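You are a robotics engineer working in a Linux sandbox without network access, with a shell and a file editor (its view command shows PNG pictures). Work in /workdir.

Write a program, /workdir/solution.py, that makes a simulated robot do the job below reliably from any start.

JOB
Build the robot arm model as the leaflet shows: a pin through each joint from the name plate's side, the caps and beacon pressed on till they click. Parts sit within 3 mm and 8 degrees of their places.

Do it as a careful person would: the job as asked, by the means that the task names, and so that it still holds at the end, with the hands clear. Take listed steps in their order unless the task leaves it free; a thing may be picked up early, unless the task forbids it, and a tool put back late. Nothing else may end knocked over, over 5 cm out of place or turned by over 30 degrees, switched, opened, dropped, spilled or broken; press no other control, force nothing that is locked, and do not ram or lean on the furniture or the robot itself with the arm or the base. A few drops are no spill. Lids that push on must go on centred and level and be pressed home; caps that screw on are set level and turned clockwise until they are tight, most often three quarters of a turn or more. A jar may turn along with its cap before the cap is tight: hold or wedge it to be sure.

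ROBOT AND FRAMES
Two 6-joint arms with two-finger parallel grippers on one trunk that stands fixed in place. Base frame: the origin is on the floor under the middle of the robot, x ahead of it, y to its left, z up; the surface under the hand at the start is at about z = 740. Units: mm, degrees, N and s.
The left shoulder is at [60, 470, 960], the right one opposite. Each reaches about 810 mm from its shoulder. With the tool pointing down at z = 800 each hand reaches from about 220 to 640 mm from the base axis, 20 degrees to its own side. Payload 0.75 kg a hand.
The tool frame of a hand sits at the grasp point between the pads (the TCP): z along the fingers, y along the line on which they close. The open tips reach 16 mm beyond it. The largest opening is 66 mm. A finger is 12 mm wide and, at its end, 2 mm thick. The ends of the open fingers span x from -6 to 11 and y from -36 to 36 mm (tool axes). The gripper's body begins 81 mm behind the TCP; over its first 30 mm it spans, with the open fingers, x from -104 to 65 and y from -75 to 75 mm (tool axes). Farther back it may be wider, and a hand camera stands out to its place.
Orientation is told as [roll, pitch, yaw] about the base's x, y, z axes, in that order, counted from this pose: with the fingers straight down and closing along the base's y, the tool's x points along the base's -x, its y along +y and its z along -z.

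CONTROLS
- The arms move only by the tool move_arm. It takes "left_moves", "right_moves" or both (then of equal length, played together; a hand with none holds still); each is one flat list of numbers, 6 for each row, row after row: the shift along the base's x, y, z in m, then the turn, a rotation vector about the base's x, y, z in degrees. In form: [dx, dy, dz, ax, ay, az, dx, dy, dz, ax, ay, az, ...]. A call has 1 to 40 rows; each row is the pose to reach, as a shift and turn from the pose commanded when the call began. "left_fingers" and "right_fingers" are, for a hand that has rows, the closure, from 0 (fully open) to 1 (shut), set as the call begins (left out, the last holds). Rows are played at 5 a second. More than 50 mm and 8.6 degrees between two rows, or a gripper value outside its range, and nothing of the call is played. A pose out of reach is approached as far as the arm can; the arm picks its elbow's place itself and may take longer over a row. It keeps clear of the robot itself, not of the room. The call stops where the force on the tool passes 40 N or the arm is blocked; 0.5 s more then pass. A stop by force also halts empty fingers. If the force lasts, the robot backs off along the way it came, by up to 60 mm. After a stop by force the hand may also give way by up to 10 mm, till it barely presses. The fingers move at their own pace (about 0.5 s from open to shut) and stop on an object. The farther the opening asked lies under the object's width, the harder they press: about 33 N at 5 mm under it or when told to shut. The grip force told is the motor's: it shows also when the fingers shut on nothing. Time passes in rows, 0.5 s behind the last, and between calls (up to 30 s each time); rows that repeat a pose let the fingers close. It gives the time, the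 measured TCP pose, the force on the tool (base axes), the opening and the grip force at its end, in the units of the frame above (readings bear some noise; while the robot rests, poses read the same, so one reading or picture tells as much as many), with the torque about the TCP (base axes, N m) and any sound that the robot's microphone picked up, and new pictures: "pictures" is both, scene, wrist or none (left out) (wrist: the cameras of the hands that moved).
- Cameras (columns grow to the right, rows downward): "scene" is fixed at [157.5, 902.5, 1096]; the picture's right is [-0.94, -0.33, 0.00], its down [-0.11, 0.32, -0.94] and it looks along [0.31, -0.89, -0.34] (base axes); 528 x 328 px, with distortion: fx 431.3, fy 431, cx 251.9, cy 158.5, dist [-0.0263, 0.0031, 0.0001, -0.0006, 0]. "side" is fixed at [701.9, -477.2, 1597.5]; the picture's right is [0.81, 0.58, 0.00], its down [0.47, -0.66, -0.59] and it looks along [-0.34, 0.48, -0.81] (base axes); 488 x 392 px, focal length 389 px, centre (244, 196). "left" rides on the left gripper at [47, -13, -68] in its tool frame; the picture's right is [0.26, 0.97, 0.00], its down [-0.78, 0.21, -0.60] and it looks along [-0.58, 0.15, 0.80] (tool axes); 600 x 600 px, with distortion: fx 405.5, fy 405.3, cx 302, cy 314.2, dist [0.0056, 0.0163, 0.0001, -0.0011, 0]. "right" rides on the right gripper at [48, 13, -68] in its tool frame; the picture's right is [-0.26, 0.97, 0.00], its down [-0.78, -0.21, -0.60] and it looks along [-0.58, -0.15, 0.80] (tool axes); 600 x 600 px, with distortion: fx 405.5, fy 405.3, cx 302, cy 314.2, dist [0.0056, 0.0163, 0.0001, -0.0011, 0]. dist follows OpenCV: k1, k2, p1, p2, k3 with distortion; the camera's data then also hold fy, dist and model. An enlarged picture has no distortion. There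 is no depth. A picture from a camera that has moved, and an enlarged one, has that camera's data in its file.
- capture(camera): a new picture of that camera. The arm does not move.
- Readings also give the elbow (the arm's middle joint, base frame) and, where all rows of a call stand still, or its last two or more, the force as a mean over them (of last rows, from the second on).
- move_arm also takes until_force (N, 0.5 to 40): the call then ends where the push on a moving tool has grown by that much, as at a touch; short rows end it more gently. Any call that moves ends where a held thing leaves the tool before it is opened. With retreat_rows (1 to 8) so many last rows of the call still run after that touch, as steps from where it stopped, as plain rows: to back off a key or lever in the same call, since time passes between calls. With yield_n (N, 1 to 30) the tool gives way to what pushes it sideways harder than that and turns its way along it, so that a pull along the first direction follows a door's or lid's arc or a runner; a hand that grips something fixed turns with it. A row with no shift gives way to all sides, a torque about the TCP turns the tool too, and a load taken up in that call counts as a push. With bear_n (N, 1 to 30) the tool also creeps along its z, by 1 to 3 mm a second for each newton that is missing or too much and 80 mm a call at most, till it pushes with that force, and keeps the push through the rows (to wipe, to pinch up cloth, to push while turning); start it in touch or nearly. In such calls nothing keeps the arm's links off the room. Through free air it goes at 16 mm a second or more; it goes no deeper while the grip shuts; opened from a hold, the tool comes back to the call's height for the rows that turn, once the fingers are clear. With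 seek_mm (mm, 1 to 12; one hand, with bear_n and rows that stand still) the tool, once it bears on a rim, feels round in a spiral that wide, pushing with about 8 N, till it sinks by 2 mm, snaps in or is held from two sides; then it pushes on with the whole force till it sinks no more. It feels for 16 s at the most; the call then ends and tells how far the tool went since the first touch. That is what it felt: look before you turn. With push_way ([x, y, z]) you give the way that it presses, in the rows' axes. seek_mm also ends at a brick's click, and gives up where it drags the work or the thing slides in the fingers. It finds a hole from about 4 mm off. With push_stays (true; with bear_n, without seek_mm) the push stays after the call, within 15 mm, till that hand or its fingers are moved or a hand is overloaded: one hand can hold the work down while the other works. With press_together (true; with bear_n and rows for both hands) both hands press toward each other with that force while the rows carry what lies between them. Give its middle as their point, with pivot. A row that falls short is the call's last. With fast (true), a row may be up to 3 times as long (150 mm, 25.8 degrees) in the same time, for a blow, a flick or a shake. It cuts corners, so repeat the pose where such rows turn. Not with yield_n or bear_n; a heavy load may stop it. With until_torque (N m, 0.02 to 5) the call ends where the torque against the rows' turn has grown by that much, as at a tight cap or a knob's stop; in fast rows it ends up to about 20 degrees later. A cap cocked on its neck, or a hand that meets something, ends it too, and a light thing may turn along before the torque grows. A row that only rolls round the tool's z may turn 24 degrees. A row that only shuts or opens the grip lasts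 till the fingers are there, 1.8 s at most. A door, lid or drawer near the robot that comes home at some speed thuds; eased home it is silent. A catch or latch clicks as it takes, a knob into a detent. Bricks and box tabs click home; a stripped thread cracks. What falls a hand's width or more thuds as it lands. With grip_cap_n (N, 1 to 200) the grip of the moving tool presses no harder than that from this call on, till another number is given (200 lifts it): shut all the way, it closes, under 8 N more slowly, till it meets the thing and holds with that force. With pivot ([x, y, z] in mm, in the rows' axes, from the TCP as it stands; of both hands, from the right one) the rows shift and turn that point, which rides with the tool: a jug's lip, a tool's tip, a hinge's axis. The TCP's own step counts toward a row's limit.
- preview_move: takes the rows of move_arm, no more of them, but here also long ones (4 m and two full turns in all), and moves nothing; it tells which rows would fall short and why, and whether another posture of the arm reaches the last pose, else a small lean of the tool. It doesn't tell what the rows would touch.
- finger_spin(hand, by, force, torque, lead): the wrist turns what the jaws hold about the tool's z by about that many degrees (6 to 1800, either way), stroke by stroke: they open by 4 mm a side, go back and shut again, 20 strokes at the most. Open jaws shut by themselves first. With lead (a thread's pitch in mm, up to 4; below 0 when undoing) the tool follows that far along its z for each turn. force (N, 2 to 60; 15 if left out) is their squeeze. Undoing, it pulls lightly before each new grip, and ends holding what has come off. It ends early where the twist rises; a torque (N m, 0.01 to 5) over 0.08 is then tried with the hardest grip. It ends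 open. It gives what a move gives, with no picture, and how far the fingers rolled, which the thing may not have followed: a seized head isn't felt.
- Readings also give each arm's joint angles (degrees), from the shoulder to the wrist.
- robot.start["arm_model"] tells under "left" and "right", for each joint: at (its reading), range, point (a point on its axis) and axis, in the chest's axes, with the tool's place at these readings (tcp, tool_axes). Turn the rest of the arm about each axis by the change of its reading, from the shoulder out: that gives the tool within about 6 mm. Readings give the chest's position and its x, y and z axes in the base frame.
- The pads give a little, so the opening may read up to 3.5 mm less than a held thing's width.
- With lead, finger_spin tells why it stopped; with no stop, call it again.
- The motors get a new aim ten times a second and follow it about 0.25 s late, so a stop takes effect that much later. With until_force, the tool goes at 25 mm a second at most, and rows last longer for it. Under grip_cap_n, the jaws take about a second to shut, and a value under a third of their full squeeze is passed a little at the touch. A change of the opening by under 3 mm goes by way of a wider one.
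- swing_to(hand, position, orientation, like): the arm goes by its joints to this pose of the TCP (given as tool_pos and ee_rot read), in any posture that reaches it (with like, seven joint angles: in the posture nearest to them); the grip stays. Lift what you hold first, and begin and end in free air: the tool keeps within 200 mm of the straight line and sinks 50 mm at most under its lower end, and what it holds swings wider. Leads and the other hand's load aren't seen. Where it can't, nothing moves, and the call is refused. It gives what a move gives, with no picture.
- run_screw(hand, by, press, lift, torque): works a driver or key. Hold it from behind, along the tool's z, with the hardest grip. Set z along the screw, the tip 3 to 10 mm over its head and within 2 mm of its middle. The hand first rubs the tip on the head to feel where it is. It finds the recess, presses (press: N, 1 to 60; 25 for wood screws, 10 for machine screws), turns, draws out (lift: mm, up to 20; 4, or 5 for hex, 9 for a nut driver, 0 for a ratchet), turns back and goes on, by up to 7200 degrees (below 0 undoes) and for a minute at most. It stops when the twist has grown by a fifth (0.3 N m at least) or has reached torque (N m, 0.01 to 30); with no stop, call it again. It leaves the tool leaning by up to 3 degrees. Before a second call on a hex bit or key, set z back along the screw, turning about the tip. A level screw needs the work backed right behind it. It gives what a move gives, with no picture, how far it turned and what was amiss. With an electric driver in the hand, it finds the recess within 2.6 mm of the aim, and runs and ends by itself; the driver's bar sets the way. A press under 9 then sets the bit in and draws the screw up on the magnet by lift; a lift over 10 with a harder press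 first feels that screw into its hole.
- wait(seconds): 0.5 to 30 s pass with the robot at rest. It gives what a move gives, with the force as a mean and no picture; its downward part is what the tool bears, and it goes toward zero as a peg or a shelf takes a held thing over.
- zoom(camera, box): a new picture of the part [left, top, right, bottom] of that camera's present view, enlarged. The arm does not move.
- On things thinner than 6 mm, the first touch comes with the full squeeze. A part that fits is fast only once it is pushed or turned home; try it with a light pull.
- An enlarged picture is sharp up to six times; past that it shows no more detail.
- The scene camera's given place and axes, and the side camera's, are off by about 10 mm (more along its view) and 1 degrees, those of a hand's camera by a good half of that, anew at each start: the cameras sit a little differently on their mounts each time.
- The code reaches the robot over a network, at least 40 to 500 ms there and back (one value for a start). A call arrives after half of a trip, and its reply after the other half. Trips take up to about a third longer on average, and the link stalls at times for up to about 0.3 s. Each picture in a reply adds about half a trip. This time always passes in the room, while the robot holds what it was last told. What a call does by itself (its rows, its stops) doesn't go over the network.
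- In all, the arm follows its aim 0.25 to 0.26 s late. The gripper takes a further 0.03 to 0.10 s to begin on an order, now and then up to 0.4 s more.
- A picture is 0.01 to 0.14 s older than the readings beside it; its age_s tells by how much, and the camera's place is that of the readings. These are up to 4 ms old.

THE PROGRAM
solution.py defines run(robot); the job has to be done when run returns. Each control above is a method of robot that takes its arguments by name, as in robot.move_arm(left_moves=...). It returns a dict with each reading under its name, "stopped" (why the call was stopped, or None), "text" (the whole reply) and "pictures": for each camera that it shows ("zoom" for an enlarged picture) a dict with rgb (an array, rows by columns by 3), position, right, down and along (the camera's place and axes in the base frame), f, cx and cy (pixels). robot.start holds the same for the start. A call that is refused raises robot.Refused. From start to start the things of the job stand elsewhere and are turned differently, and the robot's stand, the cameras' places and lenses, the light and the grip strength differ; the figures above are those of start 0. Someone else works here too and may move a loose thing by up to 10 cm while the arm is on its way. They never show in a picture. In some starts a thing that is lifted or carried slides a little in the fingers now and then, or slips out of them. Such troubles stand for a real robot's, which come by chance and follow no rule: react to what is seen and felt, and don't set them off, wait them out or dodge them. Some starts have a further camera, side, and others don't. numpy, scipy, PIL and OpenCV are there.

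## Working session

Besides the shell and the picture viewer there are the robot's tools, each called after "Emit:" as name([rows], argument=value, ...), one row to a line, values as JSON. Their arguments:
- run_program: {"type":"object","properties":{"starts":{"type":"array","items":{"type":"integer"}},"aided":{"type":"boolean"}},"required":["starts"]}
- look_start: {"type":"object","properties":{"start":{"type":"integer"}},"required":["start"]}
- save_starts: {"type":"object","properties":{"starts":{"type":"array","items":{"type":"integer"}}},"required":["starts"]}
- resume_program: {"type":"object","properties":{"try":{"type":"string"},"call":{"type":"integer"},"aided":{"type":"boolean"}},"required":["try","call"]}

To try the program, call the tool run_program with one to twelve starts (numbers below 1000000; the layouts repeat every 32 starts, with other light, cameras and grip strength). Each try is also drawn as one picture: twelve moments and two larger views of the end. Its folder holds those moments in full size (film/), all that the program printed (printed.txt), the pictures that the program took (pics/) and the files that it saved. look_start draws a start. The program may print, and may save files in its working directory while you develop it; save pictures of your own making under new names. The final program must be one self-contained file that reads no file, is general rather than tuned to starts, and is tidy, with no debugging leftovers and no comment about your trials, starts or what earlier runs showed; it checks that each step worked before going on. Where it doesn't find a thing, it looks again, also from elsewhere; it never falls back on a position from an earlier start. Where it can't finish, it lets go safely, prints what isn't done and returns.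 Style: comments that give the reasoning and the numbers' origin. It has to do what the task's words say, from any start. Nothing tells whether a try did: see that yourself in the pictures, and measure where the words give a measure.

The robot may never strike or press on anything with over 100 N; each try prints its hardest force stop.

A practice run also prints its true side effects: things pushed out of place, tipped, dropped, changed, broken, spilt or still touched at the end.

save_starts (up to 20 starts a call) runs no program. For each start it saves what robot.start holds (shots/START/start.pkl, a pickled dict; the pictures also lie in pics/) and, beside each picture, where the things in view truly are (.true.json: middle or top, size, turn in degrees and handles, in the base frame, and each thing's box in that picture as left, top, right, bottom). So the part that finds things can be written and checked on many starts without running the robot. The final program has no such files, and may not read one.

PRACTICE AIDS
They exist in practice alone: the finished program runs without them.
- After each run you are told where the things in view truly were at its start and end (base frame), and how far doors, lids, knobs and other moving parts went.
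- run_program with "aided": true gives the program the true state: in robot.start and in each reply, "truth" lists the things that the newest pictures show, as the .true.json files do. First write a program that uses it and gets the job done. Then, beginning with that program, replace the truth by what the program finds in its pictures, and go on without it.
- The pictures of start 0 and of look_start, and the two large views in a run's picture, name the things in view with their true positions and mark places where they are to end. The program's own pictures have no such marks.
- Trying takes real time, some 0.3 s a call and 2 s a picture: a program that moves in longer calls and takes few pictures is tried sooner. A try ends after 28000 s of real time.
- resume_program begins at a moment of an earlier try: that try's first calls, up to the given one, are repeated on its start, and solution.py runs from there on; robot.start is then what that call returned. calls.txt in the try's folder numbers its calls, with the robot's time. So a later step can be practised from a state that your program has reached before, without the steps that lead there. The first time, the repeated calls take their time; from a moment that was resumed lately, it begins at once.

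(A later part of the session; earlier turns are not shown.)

```bash
cd /workdir && ls && ls src dev runs && wc -l src/*.py && cat src/a_geom.py
```

```text
dev
pics
runs
shots
solution.py
src
start0
dev:
basic.py
build.py
c1.py
crop.py
f1.py
f2.py
f3.py
f4.py
f5.py
f6.py
f7.py
fit0.py
fw.py
fw2.py
fw3.py
fx.pkl
fx.py
fy.py
fz.py
g1.py
g2.py
g3.py
g4.py
g5.py
h.py
layouts.pkl
lg
mont.py
p1.py
p2.py
p3.py
rep.py
s1.py
s2.py
shapes_fit.py
sv.py
t1.py
t2.py
t3.py
t4.py
t5.py
t6.py
t7.py
t8.py
tune.py
v1.py
v2.py
v3.py
v4.py
wrap.py
x1.py

runs:
003_start0
004_start0
005_start0
006_start0
006_start12
006_start27
007_start0
008_start0
008_start2
009_start0
010_start0
011_start0
012_start1
012_start2
012_start3
012_start5
013_start1
013_start2
014_start1
015_start0
016_start0
017_start1
017_start12
017_start17
017_start22
017_start27
017_start28
017_start3
017_start5
018_start1
019_start12
019_start17
019_start27
019_start28
019_start3
019_start5
020_start1
021_start1
022_start1
023_start1
023_start2
023_start3
024_start1
025_start1
026_start1

src:
a_geom.py
b_parts.py
c_arm.py
d_see.py
e_plan.py
f_job.py
  230 src/a_geom.py
  215 src/b_parts.py
  226 src/c_arm.py
  421 src/d_see.py
  280 src/e_plan.py
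  216 src/f_job.py
 1588 total
import functools
import itertools
import math

import cv2
import numpy as np
from scipy.spatial import ConvexHull, cKDTree
from scipy.spatial.distance import cdist
from scipy.spatial.transform import Rotation

# ----------------------------------------------------------------------------
# Poses: 4 x 4 matrices in mm; angles are in degrees unless said otherwise.
# ----------------------------------------------------------------------------

X, Y, Z = np.eye(3)


def norm(v):
    return np.linalg.norm(v, axis=-1)


def unit(v):
    v = np.asarray(v, float)
    return v / np.maximum(norm(v), 1e-12)[..., None]


def rot(axis, degrees):
    return cv2.Rodrigues(unit(axis) * math.radians(degrees))[0]


def rotvec(R):
    return Rotation.from_matrix(R[:3, :3]).as_rotvec(degrees=True)


def pose(R=None, p=(0, 0, 0)):
    T = np.eye(4)
    if R is not None:
        T[:3, :3] = R
    T[:3, 3] = p
    return T


def shift(x=0.0, y=0.0, z=0.0):
    return pose(p=(x, y, z))


def moved(T, by):
    return pose(T[:3, :3], T[:3, 3] + by)


def inv(T):
    return pose(T[:3, :3].T, -T[:3, :3].T @ T[:3, 3])


def apply(T, points):
    return np.asarray(points, float) @ T[:3, :3].T + T[:3, 3]


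def turned_about(T, R, point):
    return pose(R @ T[:3, :3], R @ (T[:3, 3] - point) + point)


def angle(a, b):
    return math.degrees(math.acos(np.clip(unit(a) @ unit(b), -1, 1)))


def turn_onto(a, b):
    """The smallest rotation that takes direction a to direction b."""
    axis = np.cross(unit(a), unit(b))
    if norm(axis) < 1e-9:
        axis = np.cross(a, X if abs(unit(a)[0]) < 0.9 else Y)
    return rot(axis, angle(a, b))


def between(A, B, share):
    turn = rotvec(B[:3, :3] @ A[:3, :3].T)
    return pose(rot(turn, norm(turn) * share) @ A[:3, :3], A[:3, 3] + (B[:3, 3] - A[:3, 3]) * share)


def gap(A, B):
    """How far two poses are apart: (mm, degrees)."""
    return norm(A[:3, 3] - B[:3, 3]), norm(rotvec(A[:3, :3] @ B[:3, :3].T))


def heading(v):
    return math.degrees(math.atan2(v[1], v[0]))


def stepped(T, step):
    """T after a step in its own axes: a shift step[:3] and a turn step[3:]."""
    return T @ pose(rot(step[3:], norm(step[3:])), step[:3])


def own_step(A, B):
    """The step in A's own axes that takes it to B."""
    D = inv(A) @ B
    return np.r_[D[:3, 3], rotvec(D)]


def lever(T):
    """The matrix that restates a small step in T's own axes in the frame that T is given in."""
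    R, L = T[:3, :3], np.zeros((6, 6))
    L[:3, :3], L[3:, 3:], L[:3, 3:] = R, R, np.radians(np.cross(T[:3, 3], R.T).T)
    return L


# ----------------------------------------------------------------------------
# Shapes: unions of convex solids.  They serve for fitting to pictures (edges),
# for telling what hides what (rays) and for keeping clear (distances).
# ----------------------------------------------------------------------------

def box(xs, ys, zs):
    """Corners of a box; a single number h stands for the span from -h to h."""
    spans = [(-s, s) if np.isscalar(s) else s for s in (xs, ys, zs)]
    return np.array(list(itertools.product(*spans)), float)


def arc(radius, start=0.0, end=350.0, centre=(0, 0), step=10.0):
    a = np.radians(np.linspace(start, end, round(abs(end - start) / step) + 1))
    return np.c_[np.cos(a), np.sin(a)] * radius + centre


def rounded(xs, ys, radius):
    (x0, x1), (y0, y1), r = xs, ys, radius
    corners = [(x1 - r, y1 - r), (x0 + r, y1 - r), (x0 + r, y0 + r), (x1 - r, y0 + r)]
    return np.vstack([arc(r, 90 * k, 90 * k + 90, c, 15) for k, c in enumerate(corners)])


def slab(outline_xy, z0, z1):
    return np.array([(x, y, z) for x, y in outline_xy for z in (z0, z1)], float)


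def plate(outline_xz, y0, y1):
    return np.array([(x, y, z) for x, z in outline_xz for y in (y0, y1)], float)


def lathed(profile, centre=(0, 0)):
    """A convex body turned about z from (radius, z) pairs."""
    return np.array([(x, y, z) for r, z in profile for x, y in arc(r, centre=centre)], float)


def domed(radius, z0, z1, rounding):
    return lathed([(radius, z0), *arc(rounding, 0, 90, (radius - rounding, z1 - rounding), 22.5)])


def fence(centre, inner, wall, zs):
    """Four walls round a rectangular hollow with the given half sizes."""
    (a, b), at = inner, np.r_[centre, 0]
    return [at + box(a + wall, (s * b, s * (b + wall)), zs) for s in (-1, 1)] + \
           [at + box((s * a, s * (a + wall)), b, zs) for s in (-1, 1)]


class Shape:
    """A union of convex solids, with the rims of its bores as (centre, outward axis, radius)."""

    def __init__(self, solids, bores=(), spacing=1.5):
        self.solids = [np.asarray(s, float) for s in solids]
        self.corners = np.vstack(self.solids)
        self.low, self.high = self.corners.min(0), self.corners.max(0)
        self.middle = (self.low + self.high) / 2
        self.radius = norm(self.corners - self.middle).max()
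        self.planes, self.balls, samples = [], [], []
        for points in self.solids:
            hull = ConvexHull(points)
            faces = hull.equations
            self.planes.append(faces[np.unique(np.round(faces, 4) + 0.0, axis=0, return_index=True)[1]])
            centre = (points.min(0) + points.max(0)) / 2
            self.balls.append((centre, norm(points - centre).max()))
            for i, k in np.argwhere(hull.neighbors > np.arange(len(faces))[:, None]):
                n1, n2 = faces[i, :3], faces[hull.neighbors[i, k], :3]
                if n1 @ n2 < 0.99995:
                    a, b = points[np.delete(hull.simplices[i], k)]
                    count = max(1, round(norm(b - a) / spacing))
                    along = (np.arange(count)[:, None] + 0.5) / count
                    samples.append(np.c_[a + (b - a) * along, np.tile(np.r_[unit(b - a), n1, n2], (count, 1))])
        p, d, n1, n2 = np.split(np.vstack(samples), 4, axis=1)
        # Where solids meet, a face may be covered: its edge is then an inner corner, or no edge at all.
        cos = (n1 * n2).sum(1)[:, None]
        in1, in2 = unit(n1 * cos - n2), unit(n2 * cos - n1)
        covered1 = self.distance(p + 0.05 * in1 + 0.01 * n1) < 0
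        covered2 = self.distance(p + 0.05 * in2 + 0.01 * n2) < 0
        free = np.where(covered1[:, None], n2, n1)
        corner = self.distance(p - 0.1 * np.where(covered1[:, None], in2, in1) + 0.05 * free) < 0
        keep = ~(covered1 | covered2) | ((covered1 ^ covered2) & corner)
        n1, n2 = np.where(covered1[:, None], -n1, n1), np.where(covered2[:, None], -n2, n2)
        samples = [np.c_[p, d, n1, n2, covered1 | covered2][keep]]
        for centre, axis, radius in bores:
            axis = np.asarray(axis, float)
            u = turn_onto(Z, axis)[:, :2].T
            spoke = arc(1, 0, 345, step=15) @ u
            samples.append(np.c_[centre + radius * spoke, np.cross(axis, spoke), np.tile(np.r_[axis, axis, 1], (24, 1))])
        self.edge, self.edge_way, self.face1, self.face2, hollow = np.split(np.vstack(samples), [3, 6, 9, 12], axis=1)
        self.hollow = hollow[:, 0] > 0
        self.sharp = self.hollow | ((self.face1 * self.face2).sum(1) < math.cos(math.radians(29)))

    def distance(self, points, within=np.inf):
        """Signed distance of points (a lower bound outside); solids farther than `within` are skipped."""
        out = np.full(len(points), float(min(within, 1e6)))
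        for planes, (centre, radius) in zip(self.planes, self.balls):
            near = np.flatnonzero(((points - centre) ** 2).sum(1) < (radius + within) ** 2)
            if len(near):
                out[near] = np.minimum(out[near], (points[near] @ planes[:, :3].T + planes[:, 3]).max(1))
        return out

    def hides(self, eye, points, grown=-0.03):
        """Which of the straight lines from the eye to the points pass through the shape."""
        rays = points - eye
        length2 = (rays ** 2).sum(1)
        hidden = np.zeros(len(points), bool)
        for planes, (centre, radius) in zip(self.planes, self.balls):
            share = np.clip(rays @ (centre - eye) / length2, 0, 1)
            near = np.flatnonzero(~hidden & (norm(eye + rays * share[:, None] - centre) < radius + 2 * max(grown, 0)))
            if len(near):
                start = planes[:, :3] @ eye + planes[:, 3] - grown
                rate = rays[near] @ planes[:, :3].T
                rate[np.abs(rate) < 1e-9] = 1e-9
                cross = -start / rate
                enter, leave = np.where(rate < 0, cross, 0).max(1), np.where(rate > 0, cross, 1).min(1)
                hidden[near] = np.maximum(enter, 0) < np.minimum(leave, 1)
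        return hidden

    def visible_edges(self, eye):
        """Indices of the edge samples seen from the eye, and which of them are outlines."""
        look = unit(eye - self.edge)
        a, b = (self.face1 * look).sum(1), (self.face2 * look).sum(1)
        outline = ((a > 0) != (b > 0)) & ~self.hollow
        # A face seen nearly edge-on has its two edges too close together to tell apart.
        index = np.flatnonzero(outline | (self.sharp & (np.minimum(a, b) > 0.06)))
        index = index[~self.hides(eye, self.edge[index])]
        return index, outline[index]
```

```bash
cd /workdir && cat src/b_parts.py
```

```text
from a_geom import *


# ----------------------------------------------------------------------------
# The kit.  All sizes are measured by fitting these shapes to enlarged pictures.
# Every part goes to its seat along its own -z.  In the base's frame x runs from
# the post to the cube's pocket, and the name plate's side is -y.
# ----------------------------------------------------------------------------

TABLE = 740.0
CHEEK = 13.4   # half the width of a fork, outside
HOLE = 4.5     # radius of the pin holes


def peg(x, y, z0, z1):
    return lathed([(4, z0), (4, z1 - 1.2), (2.8, z1)], (x, y))


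def tongue(x, z0, z1):
    """The 22 x 14 mm end that goes into a fork, chamfered at z1."""
    return np.vstack([box(11, 7, (z0, z1 - math.copysign(2.5, z1 - z0))), box(9, 5, (z1, z1))]) + (x, 0, 0)


def through(x, z, half):
    return [((x, s * half, z), (0, s, 0), HOLE) for s in (-1, 1)]


def fork(z, way):
    """Solids and bores of a fork with its hole at height z, open upward (way 1) or downward (-1)."""
    back = z - 23 * way
    cheek = np.vstack([arc(17, 0, 180 * way, (0, z)), [(-17, back), (17, back)]])
    solids = [plate(cheek, 7.4 * s, CHEEK * s) for s in (-1, 1)] + [box(11.4, 7.4, (back, z - 18 * way))]
    solids += [box((11.4 * s, 17 * s), 7.4, (back, z + 2 * way)) for s in (-1, 1)]
    return solids, through(0, z, CHEEK)


def pocket(centre, inner, zs, lead, wall=2.9):
    """Like a fence, with a lead-in at the top."""
    (a, b), at, (z0, z1) = inner, np.r_[centre, 0], zs
    cut = ((0, z0), (0, z1 - lead), (lead, z1), (wall, z1), (wall, z0))
    return [at + [(x, s * (b + u), z) for x in (-a - wall, a + wall) for u, z in cut] for s in (-1, 1)] + \
           [at + [(s * (a + u), y, z) for y in (-b - lead, b + lead) for u, z in cut] for s in (-1, 1)]


def base_shape():
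    return Shape([slab(rounded((-61.8, 132.2), (-58, 42), 14), 0, 14), lathed([(24, 14), (24, 22.5), (22.5, 24)]),
                  np.vstack([box(10, 10, (24, 38)), box(8, 8, (40, 40))]), peg(-42, -40, 14, 23)]
                 + pocket((109.4, 0), (11.5, 11.5), (14, 20), 1.5) + pocket((62.2, -46.1), (30.6, 3), (14, 22), 1.2), spacing=2.5)


def ring_shape():
    inner, outer = arc(24.6, 0, 360), arc(29, 0, 360)
    return Shape([slab(np.vstack([inner[i:i + 2], outer[i:i + 2]]), 0, 10) for i in range(36)], spacing=2.5)


def shoulder_shape():
    solids, bores = fork(40, 1)
    return Shape(solids + [lathed([(27, 0), (27, 17)]), slab(rounded((-55, -15), (-13, 13), 4), 0, 17), peg(-41, 0, 17, 29)], bores)


def upper_arm_shape():
    end = np.vstack([tongue(10, -37.6, -64), plate([(-1, -34)], -7, 7)])
    beam = plate([(21, -37.6), (-1, -34), (-21, 37.6), (1, 34)], -7, 7)
    return Shape([end, end * (-1, 1, -1), beam], through(10, -46, 7) + through(-10, 46, 7))


def forearm_shape():
    solids, bores = fork(0, -1)
    solids += [box((-50, -17), 10, (6.2, 15)), peg(-37.1, 0, 15, 27), tongue(88.1, -8, 14),
               plate([(17, 0), (17, 22), (68.2, -8), (64, -28)], -7, 7),
               plate([(68.2, -8), (64, -28), (93.1, -28), (99.1, -22), (99.1, -8)], -7, 7)]
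    return Shape(solids, bores + through(88.1, -4, 7))


def head_shape():
    solids, bores = fork(0, -1)
    solids += [box((17, 63), (7.4 * s, CHEEK * s), (3.2, 13.9)) for s in (-1, 1)]
    solids += [box(xs, 7.4, (3.2, 13.9)) for xs in ((17, 25.5), (34.5, 47.5), (56.5, 63))]
    return Shape(solids, bores)


def finger_tray_shape():
    across = pose(rot(Z, 90))
    solids = [slab(rounded((-93.7, 50.5), (-26, 211), 6), 0, 6)] + fence((-63.7, 175), (7.4, 11.4), 3.3, (6, 27))
    solids += [apply(across, tongue(0, 6, top)) + (x, y, 0) for x, y, top in ((-63.7, 72.6, 48), (21, 145, 60))]
    return Shape(solids + fence((-26.5, 0), (8.6, 5.7), 1.8, (6, 28)) + fence((26.5, 0), (8.6, 5.7), 1.8, (6, 28)), spacing=4)


def pin_tray_shape():
    return Shape([slab(rounded((-35.5, 84.5), (-132, 84), 6), 0, 6)] + fence((24.5, -102), (30.6, 3), 3, (6, 14)), spacing=4)


def leaflet_shape():
    """An A3 sheet leaning back by 30 degrees, with its stand behind it and some millimetres to spare."""
    return Shape([plate([(-8, 0), (148, 270), (180, 0)], -224, 224)], spacing=20)


class Thing:
    """A thing on the table, and where it is taken to be."""

    def __init__(self, name, shape, colours, rests=(np.eye(3),), twins=(Z, 1), holds=(), steady=1):
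        self.name, self.shape, self.colours = name, shape, colours
        self.rests, self.steady = rests, steady   # how it can lie, but for its heading; in the first so many it may be laid down
        axis, count = twins
        self.twins = np.array([pose(rot(axis, 360 * k / count)) for k in range(count)])   # turns that leave it the same
        self.round = count > 4
        self.holds = holds   # (point between the pads, line on which they close, width there, how much worse than the best)
        self.parent, self.local = None, None   # the thing or hand that carries it (None: the table), and its pose there
        self.goes_on(None, None, 0)

    def goes_on(self, mate, seat, depth, tip=(0, 0, 0)):
        """Its seat in the mate's frame, how far short of the seat the two can first touch, and its own point that does."""
        self.mate, self.seat, self.depth, self.tip = mate, seat, depth, np.array(tip)
        return self

    @property
    def known(self):
        return self.local is not None

    @property
    def pose(self):
        return self.parent.pose @ self.local if self.parent else self.local

    @property
    def chain(self):
        """Itself and all that carries it."""
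        return [self] + (self.parent.chain if self.parent else [])

    @property
    def middle(self):
        return apply(self.pose, self.shape.middle)

    @property
    def goal(self):
        return self.mate.pose @ self.seat

    def lying(self, R, spot):
        """Its pose when it lies on the table, turned by R, with its middle over a spot."""
        x, y = np.asarray(spot)[:2] - (R @ self.shape.middle)[:2]
        return pose(R, (x, y, TABLE - (self.shape.corners @ R[2]).min()))

    def twin_near(self, where, like):
        """Of the poses that are the same as `where` for this thing, the one turned most like `like`."""
        if self.round:
            return pose(turn_onto(like[:3, 2], where[:3, 2]) @ like[:3, :3], where[:3, 3])
        return min(where @ self.twins, key=lambda T: gap(T, like)[1])


class Kit:
    """All things of the job, and the seats that the leaflet gives them."""

    def __init__(self):
        def drum(name, shape, colours, height, width, rests=(np.eye(3),), steady=1):
            return Thing(name, shape, colours, rests, (Z, 24), [((0, 0, height), Y, width, 0)], steady)

        flat, flipped, sides = np.eye(3), rot(X, 180), (rot(X, 90), rot(X, -90))
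        self.base = Thing("base", base_shape(), ("slate",),
                          holds=[((0, 0, 32), X, 20, 0), ((0, 0, 32), Y, 20, 0)] + [((0, 0, 21), rot(Z, a) @ X, 48, 1) for a in (30, 60, 120, 150)])
        self.finger_tray = Thing("finger tray", finger_tray_shape(), ("grey",))
        self.pin_tray = Thing("pin tray", pin_tray_shape(), ("grey",))
        self.leaflet = Thing("leaflet", leaflet_shape(), ("paper",))

        self.ring = drum("ring", ring_shape(), ("mint",), 7.5, 58).goes_on(self.base, shift(z=14), 26)
        self.cube = Thing("cube", Shape([box(10.9, 10.9, (0.1, 21.9))], spacing=1), ("yellow",), twins=(Z, 4),
                          holds=[((0, 0, 16.5), Y, 22, 0)]).goes_on(self.base, shift(109.4, 0, 14), 6)
        self.shoulder = Thing("shoulder", shoulder_shape(), ("green",),
                              holds=[((0, 0, 33), Y, 2 * CHEEK, 0), ((0, 0, 33), X, 34, 0)]
                              + [((0, 0, 11), rot(Z, a) @ Y, 54, 1.5) for a in (-40, -20, 20, 40)]).goes_on(self.base, shift(z=24), 16)
        self.motor = drum("motor", Shape([lathed([(12.15, 0), (12.15, 23.5)]), domed(12.05, 23.5, 29, 2.1)], spacing=1), ("black", "steel"), 17, 24)
        self.motor.goes_on(self.shoulder, shift(-41, 0, 17), 12)
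        beam = rot(Y, -15.6)
        self.upper_arm = Thing("upper arm", upper_arm_shape(), ("cream",), sides, (Y, 2),
                               [(beam @ (0, y, z), beam @ X, 20.2, z / 40) for y in (-2, 2) for z in (0, 20)]
                               + [((-10, y, 49), X, 22, 1.5) for y in (-2, 2)], 2)
        self.upper_arm.goes_on(self.shoulder, shift(-10, 0, 86), 35, (10, 0, -64))
        self.forearm = Thing("forearm", forearm_shape(), ("green",), (rot(Y, -10),) + sides,
                             holds=[((6, 0, 12), Y, 2 * CHEEK, 0), ((32, 0, 3), Y, 14, 0.5), ((38, 0, -1.4), rot(Y, 30.6) @ Z, 19, 1.5),
                                    ((88.1, 0, 3), X, 22, 4)], steady=3)
        self.forearm.goes_on(self.upper_arm, shift(-10, 0, 46), 35, (0, 0, -17))
        bore = [((0, 0, 14), Z, 4.6), ((0, 0, 0), -Z, 4.6)]
        self.weight = drum("counterweight", Shape([lathed([(10, 0), (10, 14)])], bore, 1), ("steel",), 10.5, 20)
        self.weight.goes_on(self.forearm, shift(-37.1, 0, 15), 12)
        self.head = Thing("gripper head", head_shape(), ("cream",), (rot(Y, 18),) + sides + (flipped, flipped @ rot(Y, -11)),
                          holds=[((5, 0, 11), Y, 2 * CHEEK, 0), ((41, 0, 8.5), Y, 2 * CHEEK, 1), ((41, 0, 8.5), Z, 10.7, 1.5),
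                                 ((0, 0, 21), X, 34, 3)], steady=3)
        self.head.goes_on(self.forearm, shift(88.1, 0, -4), 35, (0, 0, -17))
        finger = Shape([box(5.9, 11.9, (0, 9.9)), np.vstack([box(4, 7, (0, -39)), box(2, 4, (-47, -47))])], spacing=1)
        self.fingers = [Thing(name, finger, ("orange",), (rot(Y, 87),), (Z, 2), [((0, 0, 7), Y, 24, 0), ((0, 0, 7), X, 12, 0)], 0)
                        .goes_on(self.head, shift(x, 0, 13.9), 47, (0, 0, -47)) for name, x in (("inner finger", 30), ("outer finger", 52))]
        self.beacon = drum("beacon", Shape([lathed([(10, 0), (10, 9)]), domed(9.9, 9, 27, 7.6)], spacing=1), ("red", "black"), 14, 20)
        self.beacon.goes_on(self.base, shift(-42, -40, 14), 9)
        self.name_plate = Thing("name plate", Shape([box(30, 2.5, (0, 30))]), ("green",), sides[:1], (Z, 2),
                                [((0, 0, 23), Y, 5, 0)], 0).goes_on(self.base, shift(62.2, -46.1, 14), 8)

        pin = Shape([lathed([(10.4, 8), (11, 7.4), (11, 0.6), (10.4, 0)]), lathed([(4, 0), (4, -27), (3, -28)]),
                     lathed([(3, -28), (3, -33.5), (2, -35)])], spacing=1)
        cap = Shape([lathed([(11, 0), (11, 10), (10, 11)])], [((0, 0, 0), -Z, 3.6)], 1)
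        self.pins, self.caps = [], []
        for joint, outer, z in (("shoulder", self.shoulder, 40), ("elbow", self.forearm, 0), ("wrist", self.head, 0)):
            self.pins.append(drum(joint + " pin", pin, ("black",), 7, 22, (rot(X, 77),), 0))
            self.pins[-1].goes_on(outer, pose(rot(X, 90), (0, -CHEEK, z)), 35, (0, 0, -35))
            self.caps.append(drum(joint + " cap", cap, ("blue",), 7, 22, (flat, flipped, sides[0]), 0))
            self.caps[-1].holds.append(((0, 0, 9), Y, 22, 1))
            self.caps[-1].goes_on(self.pins[-1], pose(flipped, (0, 0, -28)), 7)

        self.things = [self.base, self.finger_tray, self.pin_tray, self.leaflet, self.ring, self.cube, self.shoulder, self.motor,
                       self.upper_arm, self.forearm, self.weight, self.head, self.beacon, self.name_plate,
                       *self.fingers, *self.pins, *self.caps]
        # Where the trays keep their parts.
        self.cradles = {self.name_plate: (self.pin_tray, shift(24.5, -102, 6))}
        for k in range(3):
            self.cradles[self.pins[k]] = (self.pin_tray, pose(rot(Y, -90), (-13.5, 48 - 48 * k, 17)))
            self.cradles[self.caps[k]] = (self.pin_tray, pose(rot(Y, 90), (51.3, 48 - 48 * k, 17)))
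        for k in range(2):
            self.cradles[self.fingers[k]] = (self.finger_tray, pose(rot(Z, 90), (53 * k - 26.5, 0, 53)))
```

```bash
cd /workdir && cat src/c_arm.py
```

```text
from b_parts import *


# ----------------------------------------------------------------------------
# The arms.  Link lengths and ranges are those of robot.start["arm_model"].
# ----------------------------------------------------------------------------

UPPER_LINK, FORE_LINK, HAND_LINK = np.array([59.5, 0, 300]), 300.0, 199.7
OPEN = 66.0
# Ranges in use: inside the joints' own, and clear of the stretched elbow (11.2) and the straight wrist (0).
LOWEST, HIGHEST = np.array([-100, -60, 21, -168, 9, -169]), np.array([100, 68.5, 160, 168, 120, 169])
# A finger in tool axes, y counted from its pad outward; fitted to the hand cameras' pictures of it.
FINGER = np.array([(8.81, -0.12, 17.67), (8.81, 1.55, 17.67), (-1.12, -0.12, 16.74), (-1.12, 1.55, 16.74),
                   (20.3, 6.41, -42.52), (20.3, 29.48, -42.52), (-24.24, 6.41, -46.7), (-24.24, 29.48, -46.7)])
# The fingers' rail, the wrist, the motor's housing and the camera: spans in tool axes, and a size of ball to fill them with.
HAND_BODY = [((-30, 30), (-75, 75), (-115, -81), 15), ((-35, 35), (-35, 35), (-225, -115), 30),
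             ((-104, -30), (-25, 25), (-160, -95), 18), ((30, 66), (-35, 35), (-110, -58), 13)]


def fingers_at(width):
    return [(FINGER + (0, width / 2, 0)) * (1, s, 1) for s in (1, -1)]


class Trouble(Exception):
    """A step did not go as meant."""


def spins(axis, degrees):
    """Rotation matrices about y (axis 1) or z (axis 2) for an array of angles."""
    a = np.radians(degrees)
    i, j = (2, 0) if axis == 1 else (0, 1)
    R = np.zeros(np.shape(a) + (3, 3))
    R[..., axis, axis], R[..., i, i], R[..., j, j], R[..., j, i], R[..., i, j] = 1, np.cos(a), np.cos(a), np.sin(a), -np.sin(a)
    return R


def step_between(A, B, point):
    """From pose A to pose B, in outer axes: the shift of a point that rides with them, and their turn."""
    return np.r_[apply(B, point) - apply(A, point), rotvec(B[:3, :3] @ A[:3, :3].T)]


def squared_up(R):
    U, _, V = np.linalg.svd(R)
    return U @ V


class Arm:
    """One arm: its geometry, where it truly is, and what its friction is doing."""

    def __init__(self, name):
        self.name = name
        self.side = s = 1 if name == "left" else -1
        self.signs = np.array([-s, 1, 1, -s, 1, -s])
        self.shoulder = np.array([60, 470 * s, 960])
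        # The camera's place on the hand by design; each start's own is found from the fingers in its picture.
        self.design_mount = pose(squared_up(np.c_[[.256 * s, .967, 0], [-.776, .205 * s, -.597], [-.577, .152 * s, .802]]),
                                 (47.3, -12.5 * s, -68))
        self.mount = self.design_mount
        self.offsets = np.zeros(6)   # true joint angles less their readings
        self.usual = np.zeros(6)     # the part of the offsets that is the same in all postures
        self.white = None            # gains that take the colour cast out of this hand's pictures
        self.jaws = Thing(name + " jaws", Shape(fingers_at(OPEN + 0.1), spacing=1), ("black",))
        self.chain = [self]
        self.reading, self.width, self.force = None, OPEN, np.zeros(3)
        self.aim = None              # the joint angles commanded, None when unknown
        self.way = np.zeros(6)       # per joint, -1 to 1: on which side of its friction the command stands
        self.trim = np.zeros((2, 6))
        self.held = None

    def frames(self, q):
        """Elbow, wrist and tool pose for (arrays of) joint angles."""
        q = np.asarray(q, float)
        upper = spins(2, q[..., 0]) @ spins(1, q[..., 1])
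        fore = upper @ spins(1, q[..., 2])
        elbow = self.shoulder + upper @ UPPER_LINK
        wrist = elbow + fore[..., 2] * FORE_LINK
        T = np.zeros(q.shape[:-1] + (4, 4))
        T[..., :3, :3] = fore @ spins(2, q[..., 3]) @ spins(1, q[..., 4]) @ spins(2, q[..., 5])
        T[..., :3, 3], T[..., 3, 3] = wrist + T[..., :3, 2] * HAND_LINK, 1
        return elbow, wrist, T

    def tool_at(self, q):
        return self.frames(q)[2]

    def joints_for(self, T, leeway=0.0):
        """True joint angles for (arrays of) tool poses, and how awkward each is (inf: out of range by over `leeway`)."""
        w = T[..., :3, 3] - T[..., :3, 2] * HAND_LINK - self.shoulder
        link, crank = norm(UPPER_LINK), math.atan2(UPPER_LINK[0], UPPER_LINK[2])
        cos = np.clip((norm(w) ** 2 - link ** 2 - FORE_LINK ** 2) / (2 * link * FORE_LINK), -1, 1)
        bend = np.arccos(cos)
        lean = np.arctan2(norm(w[..., :2]), w[..., 2]) - np.arctan2(FORE_LINK * np.sin(bend), link + FORE_LINK * cos)
        waist = np.arctan2(w[..., 1], w[..., 0])
        M = np.swapaxes(spins(2, np.degrees(waist)) @ spins(1, np.degrees(lean + bend)), -1, -2) @ T[..., :3, :3]
        q = np.degrees(np.stack([waist, lean - crank, bend + crank, np.arctan2(M[..., 1, 2], M[..., 0, 2]),
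                                 np.arccos(np.clip(M[..., 2, 2], -1, 1)), np.arctan2(M[..., 2, 1], -M[..., 2, 0])], -1))
        room = np.minimum(q - self.offsets - LOWEST, HIGHEST - q + self.offsets)
        awkward = (np.clip(1 - room / (10, 8, 25, 60, 22, 15), 0, 1) ** 2).sum(-1) * 4
        return q, np.where(room.min(-1) > -leeway, awkward, np.inf)

    def own_steps(self, q):
        """Steps of the tool in its own axes, for a degree of each joint."""
        T, *others = self.tool_at(q + 0.01 * np.eye(7, 6, -1))
        return np.array([own_step(T, other) for other in others]).T / 0.01

    @property
    def q(self):
        return self.reading + self.offsets

    @property
    def tool(self):
        return self.tool_at(self.q)

    pose = tool

    def read(self, reply):
        self.width, self.force = reply[self.name + "_width"], np.array(reply[self.name + "_contact_force"])
        self.reading = np.delete(reply[self.name + "_joint angles"], 2) * self.signs
        # The angles are told to 0.1 degree, up to 1 mm at the tool: the pose reading gives the finer digits.
        R = Rotation.from_euler("xyz", reply[self.name + "_ee_rot"], degrees=True).as_matrix() * (-1, 1, -1)
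        miss, J = own_step(self.tool_at(self.reading), pose(R, reply[self.name + "_tool_pos"])), self.own_steps(self.reading)
        self.reading = self.reading + np.linalg.solve(J.T @ J + np.eye(6), J.T @ miss)

    def lead(self, q, way):
        """By how much the command has to stand ahead of the joints to move them in the given ways.

        Each joint sags under its load, and friction is a dead band about that.  The shoulder's is by far the
        widest: some 20 mm at the tool.  The figures are fitted to free moves; `trim` follows this robot's own.
        """
        elbow, wrist, tool = self.frames(q + 0.01 * np.eye(7, 6, -1))
        height = 1.3 * elbow[:, 2] + 3.05 * wrist[:, 2] + tool[:, 2, 3] - 7 * tool[:, 2, 0]
        load = (height[1:] - height[0]) / 0.01
        band = (0.13, 0.405 + 0.0187 * abs(load[1]), 0.375, 0.115, 0.17, 0.16) + self.trim[1]
        return load * (0, 0.036, 0.019, 0.132, 0.065, 1.08) + self.trim[0] + way * band

    def learn_friction(self, travel):
        """Only a joint that has just slid tells of its friction, and as each move bears 0.6 mm of noise, little at a time."""
        miss = np.clip(self.aim - self.reading - self.lead(self.q, self.way), -0.6, 0.6)
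        self.trim = self.trim + (travel * self.way > 0.5) * miss * (0.01, 0.06, 0.02, 0.01, 0.01, 0.01) * [np.ones(6), self.way]

    def commands(self, path):
        """Commands that make the joints follow a path.  A joint turns back only where that is worth it."""
        rows, turned_at = [], self.q
        for q in path:
            travel = q - turned_at
            going = (travel * self.way > 0) | (np.abs(travel) > (0.04, 0.06, 0.1, 0.1, 0.1, 0.1))
            self.way, turned_at = np.where(going, np.sign(travel), self.way), np.where(going, q, turned_at)
            rows.append(q - self.offsets + self.lead(q, self.way))
        return rows


class Rig:
    """The link to the robot."""

    def __init__(self, robot):
        self.robot = robot
        self.left, self.right = self.arms = Arm("left"), Arm("right")
        self.clicks = 0
        self.note(robot.start)

    def other(self, arm):
        return self.right if arm is self.left else self.left

    def note(self, reply):
        for arm in self.arms:
            arm.read(reply)
        self.clicks += reply["text"].lower().count("click")
        return reply

    def regain_aim(self, arm):
        """Rows count from the commanded pose, which is unknown at the start and after a stop; a swing sets it."""
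        arm.way = np.zeros(6)
        aim = arm.reading + arm.lead(arm.q, arm.way)
        T = arm.tool_at(aim)
        angles = Rotation.from_matrix(T[:3, :3] * (-1, 1, -1)).as_euler("xyz", degrees=True)
        try:
            self.note(self.robot.swing_to(hand=arm.name, position=T[:3, 3].tolist(), orientation=angles.tolist(),
                                          like=np.insert(aim * arm.signs, 2, 0).tolist()))
        except self.robot.Refused:
            pass   # the aim is near enough for `trim` to take up the rest
        arm.aim = aim

    def send(self, arm, commands, width=None, free=True):
        """Play joint commands; `width` is the opening to take as they begin, `free` that nothing is touched."""
        aims, before = [arm.aim], arm.reading
        for command in commands:
            tools = arm.tool_at(np.linspace(aims[-1], command, 9))
            mm, degrees = 8 * np.max([gap(A, B) for A, B in zip(tools, tools[1:])], axis=0)
            aims += list(np.linspace(aims[-1], command, int(max(mm / 46, degrees / 8)) + 2)[1:])
        for first in range(1, len(aims), 40):
            start = arm.tool_at(arm.aim)
            rows = [step_between(start, T, np.zeros(3)) / (1000, 1000, 1000, 1, 1, 1) for T in arm.tool_at(aims[first:first + 40])]
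            order = {arm.name + "_moves": np.ravel(rows).tolist()}
            if width is not None:
                order[arm.name + "_fingers"] = float(np.clip(1 - width / OPEN, 0, 1))
            reply = self.note(self.robot.move_arm(**order))
            arm.aim = aims[first:first + 40][-1]
            if reply["stopped"] or "commanded pose is now" in reply["text"]:
                self.regain_aim(arm)
                raise Trouble(f"the {arm.name} arm was stopped: {reply['stopped'] or 'out of reach'}")
        if free:
            arm.learn_friction(arm.reading - before)

    def follow(self, arm, path, width=None, free=True):
        commands = arm.commands(path)
        self.send(arm, commands + commands[-1:], width, free)

    def travel(self, arm, corners, width=None):
        """At full pace through a series of joint angles, easing in and out."""
        first, last = corners[1] - corners[0], corners[-2] - corners[-1]
        eased = [corners[-1] + last * min(share, share * 12 / (norm(last) + 1e-6)) for share in (0.4, 0.2, 0.07, 0)]
        self.follow(arm, [corners[0] + first * min(0.2, 2 / (norm(first) + 1e-6)), *corners[1:-1], *eased], width)

    def line(self, arm, goal, pace=8.0, start=None, free=True):
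        """Straight to a pose at about `pace` mm a row, easing off at the end; from `start`, if the hand is a little off it."""
        start = arm.tool if start is None else start
        mm, degrees = gap(start, goal)
        shares = np.sin(np.linspace(0, math.pi / 2, int(max(mm / pace, degrees / 4) * 1.3) + 3))
        path, awkward = arm.joints_for(np.array([between(start, goal, s) for s in shares]), 5)
        if np.abs(np.diff([arm.q, *path], axis=0)).max() > 25 or np.isinf(awkward[-1]):
            raise Trouble(f"the {arm.name} arm cannot go straight there")
        self.follow(arm, path, free=free)

    def grip(self, arm, width):
        """Open or shut the fingers with the arm standing still."""
        arm.way = arm.way * np.where(np.abs(arm.way) == 1, (1, 0.7, 0.7, 1, 1, 1), 1)
        self.send(arm, [arm.reading + arm.lead(arm.q, arm.way)] * 4, width, free=False)
```

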